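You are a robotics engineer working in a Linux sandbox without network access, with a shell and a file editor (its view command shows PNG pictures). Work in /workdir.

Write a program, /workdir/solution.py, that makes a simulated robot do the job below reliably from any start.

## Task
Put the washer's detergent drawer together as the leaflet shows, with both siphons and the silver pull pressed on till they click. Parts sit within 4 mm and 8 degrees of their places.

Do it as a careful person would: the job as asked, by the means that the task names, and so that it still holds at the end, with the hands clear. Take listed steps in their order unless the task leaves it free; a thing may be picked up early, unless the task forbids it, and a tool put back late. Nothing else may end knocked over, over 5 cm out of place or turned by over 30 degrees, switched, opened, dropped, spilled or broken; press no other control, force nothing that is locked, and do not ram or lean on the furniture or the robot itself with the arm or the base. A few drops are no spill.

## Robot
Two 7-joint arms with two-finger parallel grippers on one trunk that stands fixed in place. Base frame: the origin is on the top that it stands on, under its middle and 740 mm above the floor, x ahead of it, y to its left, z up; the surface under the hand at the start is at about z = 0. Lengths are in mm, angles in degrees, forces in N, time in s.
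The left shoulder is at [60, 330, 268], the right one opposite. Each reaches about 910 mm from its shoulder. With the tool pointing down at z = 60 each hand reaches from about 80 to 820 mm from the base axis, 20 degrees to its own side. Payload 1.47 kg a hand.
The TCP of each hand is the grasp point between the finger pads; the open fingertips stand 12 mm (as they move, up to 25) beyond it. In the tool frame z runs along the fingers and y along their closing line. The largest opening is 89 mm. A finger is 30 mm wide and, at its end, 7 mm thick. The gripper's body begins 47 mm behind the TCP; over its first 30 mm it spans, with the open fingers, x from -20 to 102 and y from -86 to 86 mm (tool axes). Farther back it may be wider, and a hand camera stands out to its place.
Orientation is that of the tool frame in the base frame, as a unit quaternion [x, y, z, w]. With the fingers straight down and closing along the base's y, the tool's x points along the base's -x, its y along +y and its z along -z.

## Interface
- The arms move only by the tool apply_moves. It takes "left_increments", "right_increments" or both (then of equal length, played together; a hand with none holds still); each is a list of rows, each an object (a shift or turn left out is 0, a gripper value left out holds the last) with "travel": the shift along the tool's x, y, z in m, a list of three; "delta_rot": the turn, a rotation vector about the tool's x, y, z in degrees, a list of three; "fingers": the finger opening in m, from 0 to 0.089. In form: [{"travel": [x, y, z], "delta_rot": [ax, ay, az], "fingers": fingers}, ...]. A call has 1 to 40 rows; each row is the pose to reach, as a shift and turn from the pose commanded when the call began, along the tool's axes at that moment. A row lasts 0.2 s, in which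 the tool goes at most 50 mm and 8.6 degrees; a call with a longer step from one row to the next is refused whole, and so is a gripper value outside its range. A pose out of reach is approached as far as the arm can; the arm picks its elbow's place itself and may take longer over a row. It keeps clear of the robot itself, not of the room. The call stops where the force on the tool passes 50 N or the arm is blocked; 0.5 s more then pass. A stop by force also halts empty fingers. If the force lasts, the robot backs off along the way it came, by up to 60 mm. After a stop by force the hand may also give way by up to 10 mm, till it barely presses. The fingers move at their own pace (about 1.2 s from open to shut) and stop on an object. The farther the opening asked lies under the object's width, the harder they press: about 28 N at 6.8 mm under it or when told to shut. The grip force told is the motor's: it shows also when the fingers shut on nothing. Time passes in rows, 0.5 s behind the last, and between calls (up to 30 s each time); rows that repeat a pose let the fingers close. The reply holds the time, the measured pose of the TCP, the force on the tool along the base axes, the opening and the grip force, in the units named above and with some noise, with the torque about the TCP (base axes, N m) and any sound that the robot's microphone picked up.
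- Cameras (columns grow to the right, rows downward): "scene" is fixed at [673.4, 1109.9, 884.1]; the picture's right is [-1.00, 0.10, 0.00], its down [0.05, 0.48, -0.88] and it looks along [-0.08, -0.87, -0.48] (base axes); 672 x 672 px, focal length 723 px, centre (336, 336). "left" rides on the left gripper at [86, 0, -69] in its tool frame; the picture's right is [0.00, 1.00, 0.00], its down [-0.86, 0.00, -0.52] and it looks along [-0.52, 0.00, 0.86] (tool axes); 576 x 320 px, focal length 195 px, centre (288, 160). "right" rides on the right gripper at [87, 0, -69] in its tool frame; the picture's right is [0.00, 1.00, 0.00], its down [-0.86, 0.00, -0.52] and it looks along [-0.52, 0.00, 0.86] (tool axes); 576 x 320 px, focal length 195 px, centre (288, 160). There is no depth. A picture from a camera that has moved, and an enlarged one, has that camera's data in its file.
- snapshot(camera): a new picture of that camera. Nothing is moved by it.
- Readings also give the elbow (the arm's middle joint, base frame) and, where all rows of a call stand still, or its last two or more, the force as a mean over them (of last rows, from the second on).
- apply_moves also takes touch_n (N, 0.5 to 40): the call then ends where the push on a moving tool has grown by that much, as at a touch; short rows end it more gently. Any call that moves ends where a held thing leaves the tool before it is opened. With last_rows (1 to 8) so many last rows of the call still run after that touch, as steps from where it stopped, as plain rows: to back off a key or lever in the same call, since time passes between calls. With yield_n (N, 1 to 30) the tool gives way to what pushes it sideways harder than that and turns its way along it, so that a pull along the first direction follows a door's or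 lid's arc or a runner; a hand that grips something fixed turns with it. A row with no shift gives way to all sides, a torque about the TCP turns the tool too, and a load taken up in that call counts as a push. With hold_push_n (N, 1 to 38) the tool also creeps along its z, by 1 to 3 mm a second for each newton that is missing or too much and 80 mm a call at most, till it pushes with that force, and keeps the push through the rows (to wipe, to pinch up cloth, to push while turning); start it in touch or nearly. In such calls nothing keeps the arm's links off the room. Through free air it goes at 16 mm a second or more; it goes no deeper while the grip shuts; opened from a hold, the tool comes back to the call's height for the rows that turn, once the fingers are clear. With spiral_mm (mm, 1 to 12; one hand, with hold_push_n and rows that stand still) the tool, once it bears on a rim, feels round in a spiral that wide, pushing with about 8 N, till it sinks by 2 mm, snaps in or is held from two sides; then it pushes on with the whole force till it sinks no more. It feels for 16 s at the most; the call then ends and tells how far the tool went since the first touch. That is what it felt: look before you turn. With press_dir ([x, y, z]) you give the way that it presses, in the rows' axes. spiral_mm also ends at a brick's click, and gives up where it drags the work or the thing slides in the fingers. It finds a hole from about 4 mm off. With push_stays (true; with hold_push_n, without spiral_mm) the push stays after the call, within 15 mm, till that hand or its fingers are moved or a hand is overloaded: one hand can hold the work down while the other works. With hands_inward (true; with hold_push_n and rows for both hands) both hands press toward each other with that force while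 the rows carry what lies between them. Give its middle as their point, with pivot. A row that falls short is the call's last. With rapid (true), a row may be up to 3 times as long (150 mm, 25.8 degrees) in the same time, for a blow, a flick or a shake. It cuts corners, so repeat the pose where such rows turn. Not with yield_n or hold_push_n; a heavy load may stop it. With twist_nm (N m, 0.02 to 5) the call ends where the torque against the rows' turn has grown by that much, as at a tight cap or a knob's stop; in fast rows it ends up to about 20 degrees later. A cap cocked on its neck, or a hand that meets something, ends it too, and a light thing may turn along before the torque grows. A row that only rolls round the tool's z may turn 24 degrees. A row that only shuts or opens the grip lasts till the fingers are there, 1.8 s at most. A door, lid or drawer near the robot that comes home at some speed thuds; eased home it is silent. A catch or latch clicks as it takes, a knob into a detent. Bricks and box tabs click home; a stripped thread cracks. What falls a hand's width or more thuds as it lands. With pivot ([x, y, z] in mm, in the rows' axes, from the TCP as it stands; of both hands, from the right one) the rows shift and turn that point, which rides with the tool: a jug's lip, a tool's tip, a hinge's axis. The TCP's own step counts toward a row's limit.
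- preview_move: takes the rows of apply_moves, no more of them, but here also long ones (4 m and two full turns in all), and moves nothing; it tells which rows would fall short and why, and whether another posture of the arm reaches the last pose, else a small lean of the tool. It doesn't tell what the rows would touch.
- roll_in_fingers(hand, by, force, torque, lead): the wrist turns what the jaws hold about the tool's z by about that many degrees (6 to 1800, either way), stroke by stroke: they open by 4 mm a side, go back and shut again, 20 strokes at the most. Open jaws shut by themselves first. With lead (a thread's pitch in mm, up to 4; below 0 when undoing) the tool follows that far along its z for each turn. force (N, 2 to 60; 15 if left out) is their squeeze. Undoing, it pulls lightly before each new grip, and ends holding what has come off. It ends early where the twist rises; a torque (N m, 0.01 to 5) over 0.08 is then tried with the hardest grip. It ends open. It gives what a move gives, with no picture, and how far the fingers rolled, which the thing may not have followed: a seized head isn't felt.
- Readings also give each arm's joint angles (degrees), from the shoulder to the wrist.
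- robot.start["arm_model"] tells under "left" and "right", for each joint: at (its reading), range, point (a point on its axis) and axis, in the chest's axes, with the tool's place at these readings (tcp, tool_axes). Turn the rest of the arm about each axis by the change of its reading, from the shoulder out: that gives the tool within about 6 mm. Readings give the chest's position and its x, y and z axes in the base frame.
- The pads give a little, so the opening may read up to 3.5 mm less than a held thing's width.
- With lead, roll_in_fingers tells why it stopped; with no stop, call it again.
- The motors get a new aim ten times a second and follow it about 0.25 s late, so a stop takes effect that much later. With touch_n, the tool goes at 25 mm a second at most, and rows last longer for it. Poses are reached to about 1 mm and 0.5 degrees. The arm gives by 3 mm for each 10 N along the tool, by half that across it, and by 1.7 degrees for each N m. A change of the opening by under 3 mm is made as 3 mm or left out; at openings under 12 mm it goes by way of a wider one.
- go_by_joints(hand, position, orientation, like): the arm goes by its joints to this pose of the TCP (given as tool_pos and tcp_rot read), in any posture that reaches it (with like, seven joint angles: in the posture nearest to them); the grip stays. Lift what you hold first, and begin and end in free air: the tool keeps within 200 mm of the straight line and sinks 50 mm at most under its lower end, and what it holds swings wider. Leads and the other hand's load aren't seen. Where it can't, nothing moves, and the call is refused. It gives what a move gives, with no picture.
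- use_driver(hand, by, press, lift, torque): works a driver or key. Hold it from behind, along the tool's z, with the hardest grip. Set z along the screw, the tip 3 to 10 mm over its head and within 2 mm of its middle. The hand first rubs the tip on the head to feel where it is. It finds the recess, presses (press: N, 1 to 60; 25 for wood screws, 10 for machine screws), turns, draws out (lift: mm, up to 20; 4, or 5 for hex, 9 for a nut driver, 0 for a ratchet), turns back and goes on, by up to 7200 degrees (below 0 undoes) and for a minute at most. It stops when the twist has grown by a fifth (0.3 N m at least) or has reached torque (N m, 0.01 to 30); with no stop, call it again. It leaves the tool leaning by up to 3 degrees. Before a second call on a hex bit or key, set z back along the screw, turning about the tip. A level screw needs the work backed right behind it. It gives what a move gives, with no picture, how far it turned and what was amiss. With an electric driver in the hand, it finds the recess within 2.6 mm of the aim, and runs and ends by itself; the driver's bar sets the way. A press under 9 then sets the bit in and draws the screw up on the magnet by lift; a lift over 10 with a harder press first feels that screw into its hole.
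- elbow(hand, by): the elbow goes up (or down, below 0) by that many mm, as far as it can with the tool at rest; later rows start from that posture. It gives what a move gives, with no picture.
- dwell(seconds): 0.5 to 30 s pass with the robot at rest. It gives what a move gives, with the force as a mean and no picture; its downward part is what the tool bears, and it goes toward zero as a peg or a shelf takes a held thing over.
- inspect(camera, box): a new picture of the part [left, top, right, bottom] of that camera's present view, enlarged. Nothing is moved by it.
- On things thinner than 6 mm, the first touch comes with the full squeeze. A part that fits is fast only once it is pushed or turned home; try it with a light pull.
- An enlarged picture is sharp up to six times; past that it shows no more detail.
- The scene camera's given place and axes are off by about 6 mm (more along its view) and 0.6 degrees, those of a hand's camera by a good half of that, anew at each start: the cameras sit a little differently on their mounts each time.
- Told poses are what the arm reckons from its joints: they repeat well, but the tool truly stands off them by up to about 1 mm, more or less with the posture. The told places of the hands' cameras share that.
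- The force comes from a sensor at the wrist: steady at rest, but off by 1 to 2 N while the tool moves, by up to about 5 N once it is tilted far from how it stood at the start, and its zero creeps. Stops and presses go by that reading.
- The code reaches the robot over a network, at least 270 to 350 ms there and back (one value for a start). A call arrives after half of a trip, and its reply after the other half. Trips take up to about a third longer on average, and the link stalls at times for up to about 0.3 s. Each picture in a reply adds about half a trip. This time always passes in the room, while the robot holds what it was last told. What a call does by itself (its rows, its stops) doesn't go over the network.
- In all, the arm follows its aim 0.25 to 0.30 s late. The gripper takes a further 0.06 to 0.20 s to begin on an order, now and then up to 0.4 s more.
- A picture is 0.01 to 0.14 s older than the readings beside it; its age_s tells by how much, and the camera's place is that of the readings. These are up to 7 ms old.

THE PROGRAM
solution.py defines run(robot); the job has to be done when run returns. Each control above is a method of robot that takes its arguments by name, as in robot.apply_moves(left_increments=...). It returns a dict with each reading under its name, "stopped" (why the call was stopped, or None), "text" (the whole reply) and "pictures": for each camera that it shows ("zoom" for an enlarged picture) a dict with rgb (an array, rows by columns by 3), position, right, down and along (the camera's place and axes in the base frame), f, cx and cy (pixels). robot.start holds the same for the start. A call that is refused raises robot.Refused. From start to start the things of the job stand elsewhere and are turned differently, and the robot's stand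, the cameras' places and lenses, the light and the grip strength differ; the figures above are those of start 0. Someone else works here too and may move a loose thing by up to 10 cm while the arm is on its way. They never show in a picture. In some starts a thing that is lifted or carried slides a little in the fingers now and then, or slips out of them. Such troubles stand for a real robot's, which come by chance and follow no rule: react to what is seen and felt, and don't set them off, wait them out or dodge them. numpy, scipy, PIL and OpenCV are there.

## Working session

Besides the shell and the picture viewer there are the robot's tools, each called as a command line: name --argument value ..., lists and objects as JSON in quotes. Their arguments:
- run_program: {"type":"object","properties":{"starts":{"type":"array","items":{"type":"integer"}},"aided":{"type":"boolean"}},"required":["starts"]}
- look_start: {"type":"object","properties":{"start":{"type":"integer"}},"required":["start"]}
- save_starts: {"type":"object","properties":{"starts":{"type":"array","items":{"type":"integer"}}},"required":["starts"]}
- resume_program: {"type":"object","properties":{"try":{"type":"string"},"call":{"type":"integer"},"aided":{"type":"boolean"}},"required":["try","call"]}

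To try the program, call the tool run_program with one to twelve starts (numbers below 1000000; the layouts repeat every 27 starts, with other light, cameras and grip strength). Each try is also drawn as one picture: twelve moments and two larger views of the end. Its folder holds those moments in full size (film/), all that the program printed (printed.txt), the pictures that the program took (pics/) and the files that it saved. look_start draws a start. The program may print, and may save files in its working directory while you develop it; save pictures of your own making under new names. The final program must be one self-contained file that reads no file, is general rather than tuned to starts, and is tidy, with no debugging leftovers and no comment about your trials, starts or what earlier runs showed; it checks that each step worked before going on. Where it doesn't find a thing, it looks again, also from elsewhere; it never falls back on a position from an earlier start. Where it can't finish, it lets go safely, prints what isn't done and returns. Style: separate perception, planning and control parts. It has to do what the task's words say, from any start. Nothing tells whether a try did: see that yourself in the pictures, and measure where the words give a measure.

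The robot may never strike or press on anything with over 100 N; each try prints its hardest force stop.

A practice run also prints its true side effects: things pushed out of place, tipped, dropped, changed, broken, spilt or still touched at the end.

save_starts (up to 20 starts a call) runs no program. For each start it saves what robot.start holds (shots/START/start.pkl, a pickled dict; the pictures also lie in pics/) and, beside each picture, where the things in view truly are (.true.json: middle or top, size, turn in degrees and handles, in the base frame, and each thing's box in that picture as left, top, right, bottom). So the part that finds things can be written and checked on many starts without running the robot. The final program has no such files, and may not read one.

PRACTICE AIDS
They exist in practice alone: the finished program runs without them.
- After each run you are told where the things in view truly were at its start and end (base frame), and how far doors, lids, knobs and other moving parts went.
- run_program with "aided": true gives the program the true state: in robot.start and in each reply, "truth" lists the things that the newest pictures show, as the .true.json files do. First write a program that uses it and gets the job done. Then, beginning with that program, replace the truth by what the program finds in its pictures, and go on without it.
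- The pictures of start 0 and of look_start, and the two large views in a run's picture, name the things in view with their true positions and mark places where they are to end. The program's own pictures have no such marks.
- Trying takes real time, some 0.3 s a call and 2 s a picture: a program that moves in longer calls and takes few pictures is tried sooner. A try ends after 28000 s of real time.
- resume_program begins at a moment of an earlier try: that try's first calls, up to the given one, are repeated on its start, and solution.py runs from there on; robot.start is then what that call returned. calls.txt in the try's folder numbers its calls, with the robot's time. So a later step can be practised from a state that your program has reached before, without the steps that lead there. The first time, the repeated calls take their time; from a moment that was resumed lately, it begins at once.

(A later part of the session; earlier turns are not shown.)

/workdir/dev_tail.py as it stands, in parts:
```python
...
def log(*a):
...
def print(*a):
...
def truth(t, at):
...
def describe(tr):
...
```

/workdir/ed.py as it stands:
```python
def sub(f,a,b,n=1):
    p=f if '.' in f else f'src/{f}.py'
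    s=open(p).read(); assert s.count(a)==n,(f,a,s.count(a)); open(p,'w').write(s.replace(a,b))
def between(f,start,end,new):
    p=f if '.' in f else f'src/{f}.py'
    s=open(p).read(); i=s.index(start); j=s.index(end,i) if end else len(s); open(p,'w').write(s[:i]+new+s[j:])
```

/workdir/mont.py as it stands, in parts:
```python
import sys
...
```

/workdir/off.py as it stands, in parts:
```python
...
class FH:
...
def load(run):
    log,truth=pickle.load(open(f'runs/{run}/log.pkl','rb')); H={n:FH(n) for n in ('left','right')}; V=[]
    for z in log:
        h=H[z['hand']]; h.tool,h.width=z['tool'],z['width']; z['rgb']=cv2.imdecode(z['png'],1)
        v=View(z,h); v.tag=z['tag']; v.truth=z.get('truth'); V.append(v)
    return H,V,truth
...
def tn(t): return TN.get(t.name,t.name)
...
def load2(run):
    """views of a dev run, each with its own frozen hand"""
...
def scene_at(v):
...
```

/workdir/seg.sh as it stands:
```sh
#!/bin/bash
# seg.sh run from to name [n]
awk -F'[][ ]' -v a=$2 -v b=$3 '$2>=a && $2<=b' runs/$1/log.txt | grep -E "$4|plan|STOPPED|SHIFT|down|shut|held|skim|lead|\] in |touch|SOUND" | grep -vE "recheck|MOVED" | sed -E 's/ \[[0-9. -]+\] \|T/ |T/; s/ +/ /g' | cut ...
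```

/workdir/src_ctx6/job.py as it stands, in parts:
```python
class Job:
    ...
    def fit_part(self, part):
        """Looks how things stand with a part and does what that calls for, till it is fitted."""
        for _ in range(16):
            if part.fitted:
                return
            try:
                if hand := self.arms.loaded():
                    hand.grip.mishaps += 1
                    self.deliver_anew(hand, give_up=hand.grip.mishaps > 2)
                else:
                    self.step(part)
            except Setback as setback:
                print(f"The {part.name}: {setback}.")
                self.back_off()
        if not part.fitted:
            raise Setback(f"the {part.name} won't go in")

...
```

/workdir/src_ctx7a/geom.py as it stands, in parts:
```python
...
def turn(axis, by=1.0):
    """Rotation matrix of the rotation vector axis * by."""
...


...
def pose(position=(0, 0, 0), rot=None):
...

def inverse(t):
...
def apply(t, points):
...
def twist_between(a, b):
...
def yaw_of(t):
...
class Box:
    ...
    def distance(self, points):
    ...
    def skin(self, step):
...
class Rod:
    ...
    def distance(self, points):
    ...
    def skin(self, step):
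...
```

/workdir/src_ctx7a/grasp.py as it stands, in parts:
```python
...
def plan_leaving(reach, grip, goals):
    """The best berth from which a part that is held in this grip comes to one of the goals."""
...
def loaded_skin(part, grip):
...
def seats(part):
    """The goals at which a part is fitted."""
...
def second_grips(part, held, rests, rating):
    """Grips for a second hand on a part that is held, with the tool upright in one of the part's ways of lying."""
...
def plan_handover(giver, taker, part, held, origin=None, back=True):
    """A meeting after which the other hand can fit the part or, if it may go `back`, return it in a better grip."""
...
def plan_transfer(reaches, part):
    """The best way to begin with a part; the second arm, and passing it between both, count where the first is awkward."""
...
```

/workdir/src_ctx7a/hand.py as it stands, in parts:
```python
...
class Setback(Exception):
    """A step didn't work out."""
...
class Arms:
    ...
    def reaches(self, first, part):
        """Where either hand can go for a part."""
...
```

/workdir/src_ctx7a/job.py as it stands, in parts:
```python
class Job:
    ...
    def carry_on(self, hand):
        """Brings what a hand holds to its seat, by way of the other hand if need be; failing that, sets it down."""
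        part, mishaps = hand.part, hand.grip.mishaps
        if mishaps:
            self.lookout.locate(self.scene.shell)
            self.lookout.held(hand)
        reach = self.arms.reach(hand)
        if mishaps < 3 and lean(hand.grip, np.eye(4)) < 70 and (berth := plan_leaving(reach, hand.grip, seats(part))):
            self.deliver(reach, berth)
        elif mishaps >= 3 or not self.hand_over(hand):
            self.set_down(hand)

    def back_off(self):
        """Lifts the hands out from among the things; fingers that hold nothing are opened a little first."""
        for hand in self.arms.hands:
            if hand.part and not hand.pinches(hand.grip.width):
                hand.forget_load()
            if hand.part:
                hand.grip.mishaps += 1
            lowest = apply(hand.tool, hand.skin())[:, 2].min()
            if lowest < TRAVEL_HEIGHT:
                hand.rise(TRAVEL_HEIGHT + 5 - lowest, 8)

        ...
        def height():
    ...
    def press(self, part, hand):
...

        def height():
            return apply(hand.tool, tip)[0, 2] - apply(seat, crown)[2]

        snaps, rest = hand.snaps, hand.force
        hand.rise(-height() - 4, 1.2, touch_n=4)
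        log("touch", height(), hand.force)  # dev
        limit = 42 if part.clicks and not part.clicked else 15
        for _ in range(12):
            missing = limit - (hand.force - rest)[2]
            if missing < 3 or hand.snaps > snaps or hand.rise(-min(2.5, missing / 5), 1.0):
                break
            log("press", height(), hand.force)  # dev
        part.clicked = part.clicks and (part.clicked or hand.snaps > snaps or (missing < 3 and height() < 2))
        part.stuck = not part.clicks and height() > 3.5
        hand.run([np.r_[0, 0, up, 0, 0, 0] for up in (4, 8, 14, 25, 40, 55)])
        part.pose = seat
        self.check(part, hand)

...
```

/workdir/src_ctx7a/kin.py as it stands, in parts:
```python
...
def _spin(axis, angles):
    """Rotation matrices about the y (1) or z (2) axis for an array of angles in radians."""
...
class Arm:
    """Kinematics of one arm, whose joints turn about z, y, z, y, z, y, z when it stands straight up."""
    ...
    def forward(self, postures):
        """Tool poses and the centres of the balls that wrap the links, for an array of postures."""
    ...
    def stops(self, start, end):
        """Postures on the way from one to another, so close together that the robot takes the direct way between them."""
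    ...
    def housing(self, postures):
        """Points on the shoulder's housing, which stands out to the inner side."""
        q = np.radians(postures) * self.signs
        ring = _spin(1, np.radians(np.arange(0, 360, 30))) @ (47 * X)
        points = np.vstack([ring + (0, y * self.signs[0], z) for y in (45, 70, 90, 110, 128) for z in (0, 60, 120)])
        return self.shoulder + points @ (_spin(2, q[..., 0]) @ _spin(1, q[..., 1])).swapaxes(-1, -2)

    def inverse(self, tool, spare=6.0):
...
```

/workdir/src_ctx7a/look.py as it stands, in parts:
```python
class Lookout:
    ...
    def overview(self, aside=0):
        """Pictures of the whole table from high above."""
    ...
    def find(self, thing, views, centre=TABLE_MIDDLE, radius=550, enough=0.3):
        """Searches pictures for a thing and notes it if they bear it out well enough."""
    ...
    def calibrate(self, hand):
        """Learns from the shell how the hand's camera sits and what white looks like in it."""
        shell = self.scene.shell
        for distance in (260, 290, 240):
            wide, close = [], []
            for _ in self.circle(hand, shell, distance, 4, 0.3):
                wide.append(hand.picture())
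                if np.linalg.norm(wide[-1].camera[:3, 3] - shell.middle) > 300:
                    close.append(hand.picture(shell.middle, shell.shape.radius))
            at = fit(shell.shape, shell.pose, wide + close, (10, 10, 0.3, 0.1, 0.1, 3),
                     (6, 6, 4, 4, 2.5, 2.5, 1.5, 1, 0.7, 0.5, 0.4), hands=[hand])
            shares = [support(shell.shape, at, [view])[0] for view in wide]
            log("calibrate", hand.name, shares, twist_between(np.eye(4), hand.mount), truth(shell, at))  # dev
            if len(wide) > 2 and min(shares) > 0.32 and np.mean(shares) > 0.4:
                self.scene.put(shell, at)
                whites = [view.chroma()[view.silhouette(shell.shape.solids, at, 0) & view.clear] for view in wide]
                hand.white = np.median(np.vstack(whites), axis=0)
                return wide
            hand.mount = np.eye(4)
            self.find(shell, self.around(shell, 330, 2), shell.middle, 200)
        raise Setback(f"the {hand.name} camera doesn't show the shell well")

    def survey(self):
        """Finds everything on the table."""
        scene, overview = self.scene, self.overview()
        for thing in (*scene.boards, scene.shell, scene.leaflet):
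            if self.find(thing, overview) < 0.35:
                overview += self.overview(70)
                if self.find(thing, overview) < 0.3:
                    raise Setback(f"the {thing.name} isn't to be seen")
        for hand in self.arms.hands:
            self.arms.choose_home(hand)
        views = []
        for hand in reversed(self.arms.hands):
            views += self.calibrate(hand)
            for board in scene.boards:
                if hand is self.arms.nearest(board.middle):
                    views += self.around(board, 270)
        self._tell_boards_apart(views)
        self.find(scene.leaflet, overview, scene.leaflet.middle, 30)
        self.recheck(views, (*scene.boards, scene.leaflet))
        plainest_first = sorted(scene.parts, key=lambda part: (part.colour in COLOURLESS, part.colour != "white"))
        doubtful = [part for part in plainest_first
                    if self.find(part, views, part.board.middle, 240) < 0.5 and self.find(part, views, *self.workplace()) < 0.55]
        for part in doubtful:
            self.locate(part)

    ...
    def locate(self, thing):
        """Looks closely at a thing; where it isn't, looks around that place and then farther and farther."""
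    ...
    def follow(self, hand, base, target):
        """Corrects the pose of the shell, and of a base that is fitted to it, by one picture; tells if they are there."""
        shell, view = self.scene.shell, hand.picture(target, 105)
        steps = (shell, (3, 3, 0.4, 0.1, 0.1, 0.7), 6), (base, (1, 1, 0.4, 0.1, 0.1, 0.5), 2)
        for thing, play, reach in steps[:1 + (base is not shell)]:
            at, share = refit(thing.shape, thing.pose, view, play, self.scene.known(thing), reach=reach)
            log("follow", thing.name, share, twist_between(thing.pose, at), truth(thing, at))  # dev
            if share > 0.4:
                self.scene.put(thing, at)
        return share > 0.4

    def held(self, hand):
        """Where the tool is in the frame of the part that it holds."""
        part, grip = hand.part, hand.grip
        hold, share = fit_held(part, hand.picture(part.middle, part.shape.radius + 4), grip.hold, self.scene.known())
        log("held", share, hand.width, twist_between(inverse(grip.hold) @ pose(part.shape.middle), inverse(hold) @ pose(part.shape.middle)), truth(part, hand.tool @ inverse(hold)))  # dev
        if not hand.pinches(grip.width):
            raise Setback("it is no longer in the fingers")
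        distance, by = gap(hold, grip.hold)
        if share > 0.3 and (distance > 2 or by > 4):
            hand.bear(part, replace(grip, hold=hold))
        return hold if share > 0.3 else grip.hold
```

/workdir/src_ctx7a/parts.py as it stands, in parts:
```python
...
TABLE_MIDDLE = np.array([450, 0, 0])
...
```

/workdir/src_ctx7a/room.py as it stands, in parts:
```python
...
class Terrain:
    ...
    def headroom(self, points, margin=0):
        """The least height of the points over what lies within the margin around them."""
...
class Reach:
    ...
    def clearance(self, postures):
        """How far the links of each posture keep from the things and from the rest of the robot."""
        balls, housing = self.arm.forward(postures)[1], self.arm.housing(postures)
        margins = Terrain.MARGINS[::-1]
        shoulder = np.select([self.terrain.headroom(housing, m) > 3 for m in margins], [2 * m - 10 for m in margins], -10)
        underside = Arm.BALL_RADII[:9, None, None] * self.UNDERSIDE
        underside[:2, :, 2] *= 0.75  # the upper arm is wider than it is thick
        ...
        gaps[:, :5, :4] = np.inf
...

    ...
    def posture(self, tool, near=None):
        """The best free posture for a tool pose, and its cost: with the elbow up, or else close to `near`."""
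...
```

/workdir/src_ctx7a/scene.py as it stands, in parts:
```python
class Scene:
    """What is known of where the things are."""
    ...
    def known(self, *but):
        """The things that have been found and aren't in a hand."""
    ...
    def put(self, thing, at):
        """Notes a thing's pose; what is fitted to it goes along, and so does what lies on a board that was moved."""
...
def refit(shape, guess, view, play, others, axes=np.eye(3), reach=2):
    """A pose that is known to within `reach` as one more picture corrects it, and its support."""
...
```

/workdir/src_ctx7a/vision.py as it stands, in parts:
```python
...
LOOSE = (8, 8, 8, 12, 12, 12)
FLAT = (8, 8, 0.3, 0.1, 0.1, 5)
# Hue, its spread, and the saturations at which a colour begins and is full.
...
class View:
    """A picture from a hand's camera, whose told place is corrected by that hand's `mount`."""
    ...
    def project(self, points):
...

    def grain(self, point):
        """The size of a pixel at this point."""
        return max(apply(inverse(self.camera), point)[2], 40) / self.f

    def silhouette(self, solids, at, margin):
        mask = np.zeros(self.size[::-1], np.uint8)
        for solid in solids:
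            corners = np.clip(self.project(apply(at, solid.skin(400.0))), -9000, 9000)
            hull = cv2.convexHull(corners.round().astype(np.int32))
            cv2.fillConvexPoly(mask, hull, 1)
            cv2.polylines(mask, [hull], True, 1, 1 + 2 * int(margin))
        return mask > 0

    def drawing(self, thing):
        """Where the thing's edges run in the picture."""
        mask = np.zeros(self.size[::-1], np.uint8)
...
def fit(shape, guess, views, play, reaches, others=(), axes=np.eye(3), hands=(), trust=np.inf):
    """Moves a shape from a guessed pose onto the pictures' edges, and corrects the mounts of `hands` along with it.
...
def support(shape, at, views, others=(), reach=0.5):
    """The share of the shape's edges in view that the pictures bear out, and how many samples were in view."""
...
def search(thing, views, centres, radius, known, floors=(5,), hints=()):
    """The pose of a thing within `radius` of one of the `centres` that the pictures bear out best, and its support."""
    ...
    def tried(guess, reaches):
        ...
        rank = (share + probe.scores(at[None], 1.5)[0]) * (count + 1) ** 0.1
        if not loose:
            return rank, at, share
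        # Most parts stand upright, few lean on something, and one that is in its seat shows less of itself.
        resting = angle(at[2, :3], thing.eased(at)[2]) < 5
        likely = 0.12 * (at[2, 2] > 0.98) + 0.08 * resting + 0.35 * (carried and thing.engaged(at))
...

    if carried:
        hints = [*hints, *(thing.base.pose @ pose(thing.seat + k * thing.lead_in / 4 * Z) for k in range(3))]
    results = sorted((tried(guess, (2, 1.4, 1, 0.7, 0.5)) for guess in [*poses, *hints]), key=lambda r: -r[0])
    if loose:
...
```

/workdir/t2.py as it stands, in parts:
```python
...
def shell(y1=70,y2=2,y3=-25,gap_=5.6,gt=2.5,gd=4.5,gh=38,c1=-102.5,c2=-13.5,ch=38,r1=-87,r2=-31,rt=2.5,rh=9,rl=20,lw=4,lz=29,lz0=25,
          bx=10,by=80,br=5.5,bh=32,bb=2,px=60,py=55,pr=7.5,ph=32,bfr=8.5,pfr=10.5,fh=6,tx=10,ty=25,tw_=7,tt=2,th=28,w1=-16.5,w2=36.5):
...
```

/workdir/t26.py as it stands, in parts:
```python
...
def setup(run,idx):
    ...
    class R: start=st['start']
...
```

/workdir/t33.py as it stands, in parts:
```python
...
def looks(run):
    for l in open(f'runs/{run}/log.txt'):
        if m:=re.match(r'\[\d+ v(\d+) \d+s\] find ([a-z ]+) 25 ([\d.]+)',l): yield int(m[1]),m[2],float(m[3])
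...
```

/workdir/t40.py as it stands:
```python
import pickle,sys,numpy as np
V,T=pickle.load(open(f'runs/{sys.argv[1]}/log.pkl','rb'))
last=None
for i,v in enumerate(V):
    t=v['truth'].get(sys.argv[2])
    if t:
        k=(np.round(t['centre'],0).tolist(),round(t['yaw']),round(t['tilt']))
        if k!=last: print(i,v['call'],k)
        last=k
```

```bash
cd /workdir && grep -E "meeting|PASS|\] over " runs/021*/log.txt | sed -E 's/runs\/021_//; s/\/log.txt//; s/ +/ /g' | cut -c1-170; ./seg.sh 021_start14 470 500 "." 40 170; sed -n 478,490p runs/021_start14/calls.txt; ls runs/021_start14/film; cat t38.py; cat t26.py | head -40
```

```text
start11:[139 v50 311s] plan left PASS cost 12.9 grip 2.0 w18 pick tilt 4 open 28 c1.6 skims False
start11:[147 v52 336s] meeting [450.66 23.52 130.36] [-0.25 -0.71 -0.66] [-0.25 0.71 -0.66] 21.20 0.00 9.24
start11:[156 v54 354s] over [ 0.32 0.01 0.49 -0.13 -0.16 0.23] [-1.9 0.8 -1.5]
start29:[230 v83 507s] plan left PASS cost 19.5 grip 6.2 w21 pick tilt 4 open 37 c1.1 skims False
start29:[238 v85 544s] meeting [457.94 17.1 133.28] [-0.45 -0.71 -0.54] [-0.45 0.71 -0.54] 16 0.00 12.11
start29:[247 v87 563s] over [ 0.19 -0.4 0.5 0.23 -0.04 0.11] [ 1. 0. -0.1]
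start29:[517 v187 1013s] plan right PASS cost 27.1 grip 1.1 w22 pick tilt 1 open 38 c1.4 skims False
start29:[557 v201 1099s] plan right PASS cost 26.3 grip 1.0 w22 pick tilt 1 open 38 c0.8 skims False
start29:[566 v203 1150s] meeting [454.77 -14.25 132.23] [-0.24 0.71 -0.66] [-0.24 -0.71 -0.66] 80 0.00 24.42
start29:[576 v205 1168s] over [ 0.63 0.42 0.53 0.23 -0.19 0.14] [ 1.2 -1.9 -1.3]
start33:[471 v165 895s] plan right PASS cost 24.0 grip 2.3 w22 pick tilt 15 open 28 c2.5 skims False
start33:[486 v171 952s] plan right PASS cost 21.4 grip 1.1 w22 pick tilt 1 open 38 c1.0 skims False
start33:[495 v173 1001s] meeting [519.8 -13.98 133.13] [ 0. 0.71 -0.71] [ 0. -0.71 -0.71] 21.60 180.00 19.36
start33:[504 v175 1022s] over [-0.3 -0.15 -0.15 0.29 -0.02 -0.34] [ 2. -0.4 -2.7]
start33:[508 v176 1028s] meeting [411.7 24.8 171. ] [-0. -1. 0.] [-0. 1. -0.] 31.60 0.00 11.56
start33:[520 v178 1056s] over [ 0.77 -0.23 -0.11 -0.08 0.09 0.18] [ 0. 0.2 -0.3]
start36:[82 v36 197s] plan left PASS cost 12.4 grip 2.0 w22 pick tilt 2 open 38 c1.0 skims False
start36:[90 v38 221s] meeting [450.75 22.9 133.44] [-0.43 -0.71 -0.56] [-0.43 0.71 -0.56] 25.20 0.00 9.46
start36:[99 v40 238s] over [ 0.2 0.28 -0.37 -0.23 -0.2 -0.3 ] [-0.6 -1. -0.3]
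start36:[245 v82 537s] plan left PASS cost 19.1 grip 8.2 w21 pick tilt 7 open 37 c1.1 skims False
start36:[253 v84 584s] meeting [452.84 27.78 133.28] [-0.45 -0.71 -0.54] [-0.45 0.71 -0.54] 16 0.00 9.83
start36:[262 v86 603s] over [ 0.64 -0.71 0.35 0.02 0.08 0.09] [-0.6 -1.2 -0.1]
start44:[149 v57 353s] plan left PASS cost 13.4 grip 2.6 w18 pick tilt 4 open 34 c1.4 skims False
start44:[157 v59 377s] meeting [452.35 19.29 128.43] [-0.29 -0.71 -0.64] [-0.29 0.71 -0.64] 21.20 7.50 9.47
start44:[167 v61 396s] over [ 0.88 -0.96 -0.08 -0.11 -0.12 -0.14] [-0.2 -0.2 -0.1]
start44:[478 v167 943s] plan right PASS cost 28.1 grip 9.1 w22 pick tilt 36 open 28 c4.6 skims False
start44:[486 v169 976s] meeting [425.67 -25.76 151.51] [-0.02 0.71 -0.71] [-0.02 -0.71 -0.71] 31.60 0.00 14.86
start44:[496 v171 1000s] over [ 0.54 -0.01 0.02 -0.24 0.17 0.16] [ 1.8 1.6 -1.3]
start46:[72 v31 182s] plan left PASS cost 14.3 grip 2.0 w22 pick tilt 5 open 38 c1.4 skims False
start46:[80 v33 207s] meeting [451.25 21.39 130.83] [-0.3 -0.69 -0.65] [-0.3 0.69 -0.65] 25.20 7.50 10.77
start46:[90 v35 226s] over [ 0.15 -0.29 -0.5 0.39 -0.08 -0.21] [-0.3 0.6 -0.5]
start46:[142 v53 315s] plan left PASS cost 14.4 grip 3.2 w18 pick tilt 3 open 34 c1.7 skims False
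start46:[151 v55 362s] meeting [450.68 23.66 125.79] [-0.24 -0.66 -0.71] [-0.24 0.66 -0.71] 21.20 0.00 9.52
start46:[160 v57 380s] over [ 0.72 -0.02 0.41 -0.2 -0.18 -0.22] [ 0. 0.2 -0.1]
start46:[477 v163 924s] plan right PASS cost 21.2 grip 2.3 w22 pick tilt 14 open 32 c1.9 skims False
start46:[488 v165 978s] meeting [491.39 -16.46 132.5 ] [ 0.16 0.67 -0.72] [ 0.16 -0.67 -0.72] 31.60 22.50 16.83
start46:[498 v167 1002s] over [ 0.18 0.04 0.44 0.2 -0.13 -0.08] [-1.3 0.1 1.9]
[473 v173 917s] find front panel 38 0.66 |T d=[-0.1 -0. 3.4] tilt 1/0 dyaw -0.1
[473 v173 917s] mark front panel [13.93 12.53]
[475 v175 917s] plan right to seat cost 3.7 grip 0.7 w14 pick tilt 8 camup True open 30 c1.2 | place tilt 7 open 30 drop 0 c1.6
[478 v176 924s] glance front panel 0.64 |T d=[-0.6 0.4 3.7] tilt 1/0 dyaw 0.2
[479 v176 927s] settled 1 [0.65 0.25 1.12]
[480 v176 930s] down [-0.46 -0.42 -0.77 0.23 0.06 -0.11]
[481 v176 932s] shut 13.90 [0.1 1.3 0.3]
[483 v177 934s] held 0.65 13.90 |T d=[-1.5 0.1 4.1] tilt 1/0 dyaw 0.5
[485 v177 942s] SHIFT detergent drawer leaflet [230.00 2.00 133.00] [232.00 5.00 133.00]
[487 v178 942s] held 0.70 13.90 |T d=[ 0. -0.8 4. ] tilt 1/1 dyaw -0.2
[488 v179 942s] follow shell 0.72 |T d=[-0.5 -3.1 3.4] tilt 0/0 dyaw 0.1
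[489 v179 946s] NEAR LEAFLET apply_moves right 11.59 [ 30.3 65.5 6.1 37.1 0.5 73.8 -57. ]
[490 v179 948s] settled 2 [0.38 0.38 1. ]
[491 v180 948s] held 0.64 13.90 |T d=[-0.2 -1.9 4.1] tilt 1/1 dyaw 0.4
[492 v181 948s] follow shell 0.72 |T d=[-0.3 -3.3 3.5] tilt 0/0 dyaw 0.2
[498 v181 962s] settled 5 [0.55 0.13 0.09]
[499 v182 962s] held 0.71 13.90 |T d=[-0.3 -1. 3.9] tilt 0/1 dyaw 0.8
[500 v183 962s] follow shell 0.76 |T d=[-0. -3.4 3.6] tilt 0/0 dyaw 0.4
478 924.6 s inspect
479 926.9 s apply_moves
480 930.4 s apply_moves
481 932.3 s apply_moves
482 934.4 s apply_moves
483 934.8 s snapshot
484 936.4 s apply_moves
485 939.1 s go_by_joints
486 941.8 s go_by_joints
487 942.2 s snapshot
488 942.8 s inspect
489 946.2 s apply_moves
490 948.1 s apply_moves
00_0s.png
01_38s.png
02_92s.png
03_143s.png
04_236s.png
05_329s.png
06_453s.png
07_623s.png
08_856s.png
09_999s.png
10_1169s.png
11_1318s.png
"""plans for the parts that lie awkwardly in the normal layouts"""
exec(open('t26.py').read().split("if __name__")[0])
for a in sys.argv[1:]:
    run,idxs=a.split(':')
    for idx in map(int,idxs.split(',')):
        sc,A=setup(run,idx); p=sc.parts[idx]; t0=time.time(); R=A.reaches(A.nearest(p.middle),p); tr=plan_transfer(R,p); t1=time.time()
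        print(run[9:],p.name,f'tilt {angle(p.pose[:3,2],Z):.0f} {t1-t0:.0f}s',tr and describe(tr)[:95],flush=True)
        if tr and not tr.leaving:
            g,t=(R if R[0] is tr.reach else R[::-1]); m=plan_handover(g,t,p,tr.grip,(tr.taking.tool,tr.taking.posture))
            print('     meet',f'{time.time()-t1:.0f}s',m.giving.tool[:3,3].round(),m.giving.tool[:3,2].round(1),m.waiting.tool[:3,2].round(1),f'cost {m.cost:.1f} w{m.grip.width} lean {lean(m.grip,np.eye(4)):.0f} {m.giving.cost:.1f} {m.waiting.cost:.1f}',flush=True)
"""plans for random fallen poses: t26.py run part-index n where(table|shell)"""
exec(open('off.py').read())
exec(open('dev_tail.py').read().split('def describe')[1].split('class Spy')[0].join(['def describe','']))
def setup(run,idx):
    f=sorted(glob.glob(f'runs/{run}/state_*.pkl'),key=lambda s:int(s.split('_')[-1][:-4])); st=pickle.load(open(f[min(idx,len(f)-1)],'rb'))
    class R: start=st['start']
    for n,p in R.start['pictures'].items(): p['rgb']=np.zeros((320,576,3),np.uint8)
    sc=Scene(); A=Arms(R,sc)
    for t in (sc.leaflet,*sc.boards,sc.shell,*sc.parts): t.pose,t.fitted=st['things'][t.name]
    for p in sc.parts[:idx]: p.pose=p.base.pose@pose(p.seat); p.fitted=True
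    for h in A.hands: h.mount,h.white,h.home,h.tool,h.joints,h.width=st['hands'][h.name]; h.joints=h.home; h.tool=h.arm.forward(h.home)[0]
    return sc,A
if __name__=='__main__':
  rng=np.random.default_rng(int(sys.argv[4]) if len(sys.argv)>4 else 0); where=sys.argv[3]
  for idx in map(int,sys.argv[1].split(',')):
    for k in range(int(sys.argv[2])):
        run=rng.choice(['017_start0','017_start13','017_start2','017_start25','017_start20']); sc,A=setup(run,idx); p=sc.parts[idx]
        ter=Terrain(sc.known(p)); rest=p.rests[1+k%(len(p.rests)-1)] if not p.ribbed else p.rests[1]
        for _ in range(20000):
            s=rng.random(); c=p.middle*s+(1-s)*apply(sc.shell.pose,p.seat)+np.r_[rng.normal(0,45,2),0]; rot=turn(Z,rng.random()*360)@rest
            body=(p.shape.skin-p.shape.middle)@rot.T; h=ter.height(c+body); inside=(np.abs(apply(inverse(sc.shell.pose),c)[:2])<(85,115)).all()
            if h.max()-h.min()<0.6 and h.max()<10 and inside==(where=='shell'): break
        else: continue
        c[2]=h.max()-body[:,2].min(); p.pose=pose(c-rot@p.shape.middle,rot); t0=time.time()
        tr=plan_step(A.reaches(A.nearest(c),p),p,sc.boards)
        print(run[9:],p.name,f'tilt {angle(rot[:,2],Z):.0f}',c.round(),f'{time.time()-t0:.0f}s',tr and describe(tr)+f' skims {tr.grip.skims} goal tilt {angle(tr.leaving.goal.pose[:3,2],Z):.0f}',flush=True)
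```

```bash
cd /workdir && ls runs/021_start14/state_* && cat > t43.py <<'E'
exec(open('t26.py').read().split("if __name__")[0])
sc,A=setup('021_start14',8); V=load2('021_start14'); p=sc.parts[8]; s2=scene_at(V[176]); p.pose=s2.parts[8].pose; sc.shell.pose=s2.shell.pose
h=A.hands[1]; h.tool=V[175].tool if V[175].hand.name=='right' else V[174].tool; R=A.reaches(h,p); h.joints=R[0].posture(h.tool)[0]
tr=plan_transfer(R,p); print(describe(tr), tr.taking.posture, tr.leaving.posture, 'home',h.home)
h.tool=V[177].tool; h.joints=R[0].posture(h.tool,tr.taking.posture)[0]
route=R[0].route(tr.leaving.goal.pose@tr.grip.hold,tr.leaving.posture,loaded_skin(p,tr.grip)); print(h.joints,route[1])
t=V[176].truth['detergent drawer leaflet']; lf=sc.leaflet; Rz=turn(Z,t['yaw']); tp=pose(t['centre']-Rz@lf.shape.middle,Rz); print(twist_between(lf.pose,tp),t)
q0=R[0].posture(route[0],h.joints)[0]
for q1 in route[1]:
    print('stops',h.arm.stops(q0,q1))
    for q in np.linspace(q0,q1,12):
        d=lf.shape.distance(apply(inverse(tp),h.arm.housing(q))); b=h.arm.forward(q)[1]; db=lf.shape.distance(apply(inverse(tp),b))-Arm.BALL_RADII
        print(q.round(),f'housing {d.min():.0f}',h.arm.housing(q)[d.argmin()].round(),f'balls {db.min():.0f} #{db.argmin()}',R[0].clearance(q[None]))
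    q0=q1
print(apply(tp,[(-210,-98+150.5,265),(210,-98+150.5,265)]))
E
OMP_NUM_THREADS=1 python t43.py
```

```text
runs/021_start14/state_130.pkl
runs/021_start14/state_183.pkl
runs/021_start14/state_232.pkl
runs/021_start14/state_266.pkl
runs/021_start14/state_297.pkl
runs/021_start14/state_334.pkl
runs/021_start14/state_385.pkl
runs/021_start14/state_425.pkl
runs/021_start14/state_464.pkl
runs/021_start14/state_520.pkl
right to seat cost 3.7 grip 0.7 w14 pick tilt 8 camup True open 30 c1.2 | place tilt 7 open 30 drop 0 c1.6 [ 25.56  24.8    1.28 110.05 -11.59  46.12 105.  ] [ 33.51  64.39  -2.13  44.2    8.77  67.48 -60.  ] home [-27.83 -34.06  -1.45 125.86  -0.81  88.19  36.  ]
[ 28.83  20.35  -2.06 108.31  -8.75  52.02 102.  ] [array([ 31.64,  66.68,   3.35,  26.58,   3.1 ,  82.6 , -57.  ])]
[ 1.69 -0.73  0.44 -0.05  0.29 -0.09] {'name': 'detergent drawer leaflet', 'centre': [230.0, 2.0, 133.0], 'size': [420.0, 193.0, 265.0], 'yaw': 73.0, 'tilt': 0, 'foot_top_z': [0.0, 265.0]}
stops [array([ 31.64,  66.68,   3.35,  26.58,   3.1 ,  82.6 , -57.  ])]
[ 27.  18.   0. 106.  -9.  56. 102.] housing 70 [  67. -204.  311.] balls 73 #0 [42.]
[27. 22.  1. 99. -8. 59. 88.] housing 65 [  69. -202.  306.] balls 68 #0 [42.]
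[28. 27.  1. 92. -7. 61. 73.] housing 61 [  70. -201.  300.] balls 63 #0 [42.]
[28. 31.  1. 85. -6. 63. 59.] housing 56 [  71. -200.  295.] balls 58 #0 [42.]
[28. 36.  2. 77. -5. 66. 44.] housing 53 [  72. -199.  289.] balls 53 #0 [42.]
[29. 40.  2. 70. -4. 68. 30.] housing 50 [  72. -198.  284.] balls 48 #0 [42.]
[29. 45.  2. 63. -3. 71. 15.] housing 48 [  72. -197.  278.] balls 43 #0 [42.]
[30. 49.  2. 56. -1. 73.  1.] housing 43 [ 101. -203.  301.] balls 39 #0 [42.]
[ 30.  53.   3.  48.  -0.  75. -14.] housing 36 [ 102. -201.  293.] balls 35 #0 [42.]
[ 31.  58.   3.  41.   1.  78. -28.] housing 28 [ 123. -188.  292.] balls 31 #0 [42.]
[ 31.  62.   3.  34.   2.  80. -43.] housing 18 [ 123. -187.  282.] balls 27 #0 [42.]
[ 32.  67.   3.  27.   3.  83. -57.] housing 9 [ 122. -186.  272.] balls 24 #0 [42.]
[[ 117.44 -183.18  265.66]
 [ 240.24  218.47  265.66]]
```

```bash
cd /workdir && for r in runs/021* runs/018* runs/017*; do echo -n "$(basename $r): "; python t40.py $(basename $r) 'detergent drawer leaflet' | tr '\n' ' ' | sed 's/\.0//g' | cut -c1-300; echo; done
```

```text
021_start11: 0 0 ([219, 23, 133], 82, 0) 

021_start12: 0 0 ([215, -20, 133], 95, 0) 

021_start14: 0 0 ([230, 2, 133], 73, 0) 178 487 ([232, 5, 133], 73, 0) 180 491 ([232, 6, 133], 73, 0) 

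021_start16: 0 0 ([185, -36, 133], 94, 0) 

021_start29: 0 0 ([218, 24, 133], 92, 0) 

021_start33: 0 0 ([216, 51, 133], 89, 0) 57 169 ([217, 51, 133], 89, 0) 

021_start36: 0 0 ([201, -40, 133], 78, 0) 127 370 ([201, -40, 133], 79, 0) 

021_start44: 2 7 ([173, -46, 133], 92, 0) 

021_start46: 0 0 ([205, 40, 133], 85, 0) 

021_start47: 0 0 ([495, 102, 133], -19, 0) 

018_start13: 0 0 ([235, -108, 133], 85, 0) 

018_start17: 0 0 ([173, -46, 133], 92, 0) 

018_start19: 0 0 ([205, 40, 133], 85, 0) 

018_start20: 0 0 ([495, 102, 133], -19, 0) 

018_start24: 0 0 ([203, -21, 133], 77, 0) 

018_start6: 0 0 ([216, 51, 133], 89, 0) 

018_start8: 0 0 ([199, 35, 133], 92, 0) 

018_start9: 0 0 ([201, -40, 133], 78, 0) 

017_start0: 0 0 ([230, -41, 133], 102, 0) 

017_start13: 0 0 ([235, -108, 133], 85, 0) 

017_start17: 0 0 ([173, -46, 133], 92, 0) 

017_start2: 0 0 ([218, 25, 133], 92, 0) 

017_start20: 0 0 ([495, 102, 133], -19, 0) 122 325 ([478, -11, 133], -22, 0) 

017_start25: 0 0 ([207, -40, 133], 76, 0) 48 98 ([210, -41, 133], 77, 0) 

017_start6: 0 0 ([216, 51, 133], 89, 0) 118 297 ([137, -60, 133], 84, 0) 120 301 ([187, -66, 133], 96, 0) 124 314 ([188, -67, 133], 96, 0) 130 329 ([200, -72, 133], 99, 0) 160 406 ([202, -73, 133], 100, 0) 

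017_start9: 0 0 ([201, -40, 133], 78, 0) 138 366 ([202, -40, 133], 79, 0) 153 391 ([202, -41, 133], 80, 0) 
```

```bash
cd /workdir && cat > /tmp/e.py <<'E'
exec(open('ed.py').read())
# housing
between('kin','''        ring = _spin(1''','''        return self.shoulder + points''','''        ring = _spin(1, np.radians(np.arange(0, 360, 30))) @ (47 * X)
        outline = np.vstack([ring + 120 * Z * (ring[:, 2:] > 0)] + [(x, 0, z) for x in (-47, 47) for z in range(15, 125, 15)])
        points = np.vstack([outline + y * self.signs[0] * Y for y in (45, 65, 82, 98, 113, 128)])
''')
sub('room','''self.terrain.headroom(housing, m) > 3''','''self.terrain.headroom(housing, m) > 8''')
# silhouettes of what is partly behind the camera
between('vision','''        for solid in solids:
            corners''','''            cv2.fillConvexPoly''','''        for solid in solids:
            points = apply(at, solid.skin(400.0))
            if self.depth(points).min() < 8:
                points = apply(at, solid.skin(15.0))
                points = points[self.depth(points) > 8]
            if not len(points):
                continue
            hull = cv2.convexHull(np.clip(self.project(points), -9000, 9000).round().astype(np.int32))
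''')
sub('vision','''    def grain(self, point):
        """The size of a pixel at this point."""
        return max(apply(inverse(self.camera), point)[2], 40) / self.f
''','''    def depth(self, points):
        return apply(inverse(self.camera), points)[..., 2]

    def grain(self, point):
        """The size of a pixel at this point."""
        return max(self.depth(point), 40) / self.f
''')
sub('vision','FLAT = (8, 8, 0.3, 0.1, 0.1, 5)','FLAT = (8, 8, 0.01, 0.01, 0.01, 5)')
sub('vision','''    if carried:
        hints =''','''    if not loose:
        hints = [pose(at[:3, 3] * (1, 1, 0), turn(Z, yaw_of(at))) for at in hints]
    if carried:
        hints =''')
sub('look','''            at = fit(shell.shape, shell.pose, wide + close, (10, 10, 0.3, 0.1, 0.1, 3),
                     (6, 6, 4, 4, 2.5, 2.5, 1.5, 1, 0.7, 0.5, 0.4), hands=[hand])''','''            at = fit(shell.shape, shell.pose, wide + close, FLAT, (6, 6, 4, 4, 2.5, 2.5, 1.5, 1, 0.7, 0.5, 0.4), hands=[hand])''')
between('look','''        scene, overview = self.scene, self.overview()''','''        for hand in self.arms.hands:
            self.arms.choose_home''','''        scene, overview = self.scene, []
        for aside in (0, 70):
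            overview += self.overview(aside)
            shares = {thing: self.find(thing, overview, enough=0.2) for thing in (*scene.boards, scene.shell, scene.leaflet)}
            if min(shares.values()) > 0.3:
                break
        for thing in shares:
            if thing.pose is None:
                raise Setback(f"the {thing.name} isn't to be seen")
''')
between('look','''        steps = (shell, (3, 3''','''    def held''','''        steps = (shell, (3, 3, 0.4, 0.1, 0.1, 0.7), 6, 0.35), (base, (1, 1, 0.4, 0.1, 0.1, 0.5), 2, 0.3)
        for thing, play, reach, enough in steps[:1 + (base is not shell)]:
            at, share = refit(thing.shape, thing.pose, view, play, self.scene.known(thing), reach=reach)
            log("follow", thing.name, share, twist_between(thing.pose, at), truth(thing, at))  # dev
            if share < enough:
                return False
            self.scene.put(thing, at)
        return True

''')
sub('job','''        if mishaps:
            self.lookout.locate(self.scene.shell)
''','''        if mishaps:
            for thing in dict.fromkeys((self.scene.shell, part.base)):
                self.lookout.locate(thing)
''')
sub('job','''        for _ in range(12):
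            missing''','''        for _ in range(16):
            missing''')
sub('job','''        part.stuck = not part.clicks and height() > 3.5''','''        part.stuck = not part.clicked if part.clicks else height() > 3.5''')
E
python /tmp/e.py; grep -h "follow shell" runs/021*/log.txt runs/018*/log.txt | awk '{print int($6*20)/20}' | sort -n | uniq -c | tr '\n' ';'; echo;  grep -h "follow front" runs/021*/log.txt runs/018*/log.txt | awk '{print int($7*20)/20}' | sort -n | uniq -c | tr '\n' ';'; echo; grep -hE "find (shell|insert board|panel board|leaflet) 550" runs/021*/log.txt runs/01[789]*/log.txt | sed -E 's/.*find //; s/\[.*\] \|/|/' | awk '{for(i=1;i<=NF;i++) if($i==550) print $1, $(i+1)}' | sort | awk '{a[$1]=a[$1]" "$2} END{for(k in a) print k, a[k]}' | cut -c1-200
```

```text
      1 0;      1 0.45;     10 0.5;     15 0.55;     24 0.6;     40 0.65;     68 0.7;     79 0.75;     33 0.8;     19 0.85;
      2 0;      1 0.05;      2 0.35;      1 0.4;      2 0.45;      3 0.5;      5 0.55;      5 0.6;      6 0.65;      5 0.7;      3 0.75;
insert  0.36 0.38 0.38 0.42 0.43 0.43 0.44 0.45 0.45 0.45 0.45 0.46 0.46 0.47 0.47 0.47 0.47 0.47 0.48 0.48 0.51 0.51 0.51 0.52 0.53 0.54 0.54 0.56 0.57 0.57 0.59 0.60
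panel  0.31 0.31 0.31 0.33 0.33 0.33 0.34 0.35 0.36 0.36 0.37 0.37 0.37 0.39 0.41 0.41 0.44 0.45 0.45 0.45 0.45 0.46 0.46 0.48 0.48 0.49 0.50 0.50 0.54 0.56 0.56 0.56 0.57 0.57 0.63 0.63
leaflet  0.35 0.38 0.40 0.41 0.43 0.44 0.45 0.45 0.46 0.46 0.49 0.49 0.50 0.50 0.51 0.51 0.52 0.52 0.57 0.58 0.58 0.59 0.60 0.63 0.65 0.65 0.66 0.66 0.69 0.70 0.70 0.70
shell  0.32 0.32 0.32 0.33 0.33 0.35 0.35 0.35 0.35 0.35 0.36 0.36 0.36 0.36 0.37 0.38 0.38 0.38 0.38 0.39 0.41 0.41 0.41 0.41 0.41 0.42 0.42 0.43 0.44 0.44 0.44 0.45 0.45 0.46 0.46 0.47 0.47 0.48
```

```bash
cd /workdir && cat > t44.py <<'E'
"""overview + calibration replay: t44.py half"""
exec(open('off.py').read())
import re
for run in sorted(glob.glob('runs/021_start*')+glob.glob('runs/018_start*'))[int(sys.argv[1])::2]:
    L,T=pickle.load(open(f'{run}/log.pkl','rb')); H={n:FH(n) for n in ('left','right')}
    def mk(i,h=None):
        z=L[i]; h=h or H[z['hand']]; h.tool,h.width=z['tool'],z['width']; return View(dict(z,rgb=cv2.imdecode(z['png'],1)),h)
    txt=open(f'{run}/log.txt').read(); last=int(re.search(r'v(\d+) \d+s\] find insert',txt)[1]); ov=[mk(i) for i in range(2,last+1)]; sc=Scene(); out=[]; tr=L[last]['truth']
    for t in (*sc.boards,sc.shell,sc.leaflet):
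        t.pose,sh=search(t,ov,TABLE_MIDDLE,550,sc.known(t),(0,),[]); d=min(np.linalg.norm(t.middle-tr[n]['centre']) for n in ([tn(t)] if t.colour!='wood' else ['insert board','panel board']) if n in tr)
        out.append(f'{sh:.2f}/{d:.0f}'+('FLIP' if t.colour!='wood' and abs((yaw_of(t.pose)-tr[tn(t)]['yaw']+180)%360-180)>10 else ''))
    done=set()
    for v,n in re.findall(r'v(\d+) \d+s\] calibrate (\w+)',txt):
        if n in done: continue
        done.add(n); ids=[]; i=int(v)
        while sum(L[k]['f']<300 for k in ids)<4: ids.append(i); i-=1
        V=[mk(k) for k in ids]; at=fit(sc.shell.shape,sc.shell.pose,V,FLAT,(6,6,4,4,2.5,2.5,1.5,1,0.7,0.5,0.4),hands=[H[n]]); sc.shell.pose=at
        s=[support(sc.shell.shape,at,[w])[0] for w in V if w.f<300]; old=next((z['mount'] for z in L[int(v)+1:][::-1] if z['hand']==n),np.eye(4))
        out.append(f"| {n} {min(s):.2f} {np.mean(s):.2f} d={(sc.shell.middle-tr[tn(sc.shell)]['centre']).round(1)} dm={twist_between(old,H[n].mount)[:3].round(1)}")
    print(run[5:].replace('_start','/'),*out,flush=True)
E
export OMP_NUM_THREADS=1 OPENBLAS_NUM_THREADS=1; (python t44.py 0 > o1.txt 2>&1 &) ; python t44.py 1 > o2.txt 2>&1; sleep 10; cat o1.txt o2.txt
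```

```text
018/13 0.44/3 0.41/6 0.28/1 0.40/3 | right 0.60 0.65 d=[-0.1  1.2  0. ] dm=[ 0.1 -0.5  1. ] | left 0.68 0.74 d=[-0.1  0.3  0. ] dm=[-0.  -0.1  1.1]
018/19 0.47/8 0.45/9 0.33/4 0.35/6 | right 0.58 0.61 d=[-0.3  0.3  0. ] dm=[-0.2 -0.2  0.3] | left 0.67 0.70 d=[0.7 0.8 0. ] dm=[-0.1  4.   1.6]
018/24 0.46/3 0.39/4 0.36/2 0.58/6 | right 0.66 0.68 d=[0.9 0.5 0. ] dm=[-0.2 -0.4 -0.4]
018/8 0.45/2 0.46/2 0.33/1 0.49/4 | right 0.58 0.62 d=[-1.3 -0.5 -0. ] dm=[-0.2 -0.2  0.5] | left 0.46 0.54 d=[-0.2  0.3 -0. ] dm=[-0.1 -0.   0.4]
021/11 0.46/1 0.49/4 0.35/4 0.45/3 | right 0.56 0.60 d=[-0.5 -0.4  0. ] dm=[ 0.1 -1.1  1.6] | left 0.44 0.49 d=[-1.  -0.1  0. ] dm=[ 0.1 -0.9  1.6]
021/14 0.38/1 0.32/9 0.30/5 0.56/6 | right 0.59 0.62 d=[-0.6 -0.5  0. ] dm=[ 0.2 -3.3  2.2] | left 0.45 0.52 d=[ 0.5 -0.3  0. ] dm=[ 0.  -1.4  2.7]
021/29 0.42/3 0.33/2 0.33/5 0.54/5 | right 0.48 0.57 d=[-1.5 -1.1  0. ] dm=[ 0.6 -0.3 -0.3] | left 0.59 0.66 d=[-0.7  0.   0. ] dm=[-0.1 -0.5  0. ]
021/36 0.48/5 0.56/3 0.43/3 0.61/5 | right 0.61 0.63 d=[1.  0.1 0. ] dm=[ 0.  -0.   0.2] | left 0.57 0.64 d=[-1.2 -1.8  0. ] dm=[-0.  -0.1  0.1]
021/46 0.56/5 0.56/4 0.46/4 0.64/4 | right 0.54 0.57 d=[ 0.3 -1.1 -0. ] dm=[ 0.1  0.7 -0.6] | left 0.63 0.66 d=[-0.5  0.4 -0. ] dm=[ 0.   0.5 -0.6]
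018/17 0.55/2 0.54/1 0.43/1 0.70/2 | right 0.68 0.71 d=[ 0.7 -0.3 -0. ] dm=[ 0.  -0.1 -0.1] | left 0.52 0.58 d=[ 0.1 -1.  -0. ] dm=[-0.3  0.  -0.1]
018/20 0.47/5 0.37/4 0.27/3 0.42/4 | right 0.54 0.63 d=[-0.7 -1.5  0. ] dm=[-0.1  0.2 -0.4] | left 0.68 0.70 d=[-0.8  0.5  0. ] dm=[ 0.1  0.2 -0.2]
018/6 0.42/7 0.48/6 0.33/3 0.48/3 | right 0.45 0.53 d=[ 0.3  0.3 -0. ] dm=[-0.3 -2.1 -1.5] | left 0.52 0.58 d=[ 0.6 -0.6 -0. ] dm=[-0.4 -0.7 -1.3]
018/9 0.57/2 0.61/1 0.47/2 0.70/1 | right 0.65 0.70 d=[ 0.1 -0.2 -0. ] dm=[ 0.   0.3 -0.6] | left 0.55 0.60 d=[-0.1 -0.5 -0. ] dm=[ 0.   0.  -0.6]
021/12 0.36/10 0.35/5 0.33/5 0.49/3 | right 0.62 0.70 d=[0.3 0.6 0. ] dm=[ 0.1 -1.9  1.7] | left 0.61 0.68 d=[-1.1 -0.2  0. ] dm=[ 0.  -0.7  2.1]
021/16 0.53/10 0.36/8 0.41/5 0.70/5 | right 0.55 0.62 d=[0.3 0.5 0. ] dm=[0.  0.  0.1] | left 0.72 0.75 d=[0.1 0.  0. ] dm=[ 0.1 -0.1  0.1]
021/33 0.49/3 0.53/3 0.38/8 0.38/6 | right 0.70 0.74 d=[-0.7  0.7  0. ] dm=[-0.  -0.2  0.1] | left 0.60 0.65 d=[0.6 0.9 0. ] dm=[-0.3  1.   0.9]
021/44 0.45/8 0.33/2 0.33/8 0.46/8 | right 0.52 0.58 d=[-2.  -0.9  0. ] dm=[ 0.5  0.6 -0.7] | left 0.61 0.65 d=[-1.  -0.5  0. ] dm=[-0.1  0.  -0.3]
021/47 0.38/1 0.30/3 0.27/5 0.51/5 | right 0.53 0.60 d=[ 0.6  0.6 -0. ] dm=[-0.1  1.2 -2. ] | left 0.64 0.66 d=[-0.4 -0.1 -0. ] dm=[ 2.2 -3.7 -0. ]
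```

```bash
cd /workdir && sed -i 's/self.find(thing, overview, enough=0.2)/self.find(thing, overview, enough=0.15)/' src/look.py && cat > t45.py <<'E'
exec(open('t26.py').read().split("if __name__")[0])
sc,A=setup('021_start29',9); V=load2('021_start29'); p=sc.parts[9]; s2=scene_at(V[187]); p.pose=s2.parts[9].pose; sc.shell.pose=s2.shell.pose
h=A.hands[1]; R=A.reaches(h,p); t0=time.time()
tr=plan_transfer(R,p); print(describe(tr), time.time()-t0); print(tr.grip.hold)
for g in itertools.islice(second_grips(p,tr.grip,p.rests[:1],functools.partial(awkwardness,replace(p,pose=np.eye(4)))),12):
    l=plan_leaving(R[1],g,seats(p)); print(g.width,round(g.cost,1),g.hold[:3,3].round(1),g.hold[:3,2].round(2),g.hold[:3,0].round(2),l and round(l.cost,1))
m=plan_handover(*R,p,tr.grip,(tr.taking.tool,tr.taking.posture)); print(m.cost,m.grip.width)
h.tool=V[189].tool; h.joints=R[0].posture(h.tool,tr.taking.posture)[0]; print(h.joints,tr.taking.posture)
for dx,dz in ((0,0),(0,-.8),(0,.8),(.8,0),(-.8,0)):
    g=replace(tr.grip,hold=tr.grip.hold@pose((dx,0,dz))); t0=time.time(); m=plan_handover(*R,p,g); print(dx,dz,m and (m.cost,m.grip.width),time.time()-t0)
E
OMP_NUM_THREADS=1 python t45.py
```

```text
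right PASS cost 27.2 grip 1.1 w22 pick tilt 1 open 38 c1.6 skims False 5.044545412063599
[[  1.     0.     0.    -0.  ]
 [ -0.     0.     1.   -24.58]
 [  0.    -1.     0.    11.  ]
 [  0.     0.     0.     1.  ]]
80 13.9 [  0.  -28.5  30.9] [ 0.  0. -1.] [-0.  1.  0.] 2.6
24.542922319716897 80
[  3.61  38.09   2.81  87.63  -1.55  55.24 102.  ] [  3.38  42.07   2.99  89.1   -1.75  49.63 102.  ]
0 0 (np.float64(24.540128882931224), 80) 2.1628270149230957
0 -0.8 (np.float64(24.53943999029599), 80) 2.1091222763061523
0 0.8 (np.float64(19.306443280051862), 21.6) 2.8127288818359375
0.8 0 (np.float64(24.5392905580014), 80) 2.077160358428955
-0.8 0 (np.float64(24.541043827819767), 80) 2.0722315311431885
```

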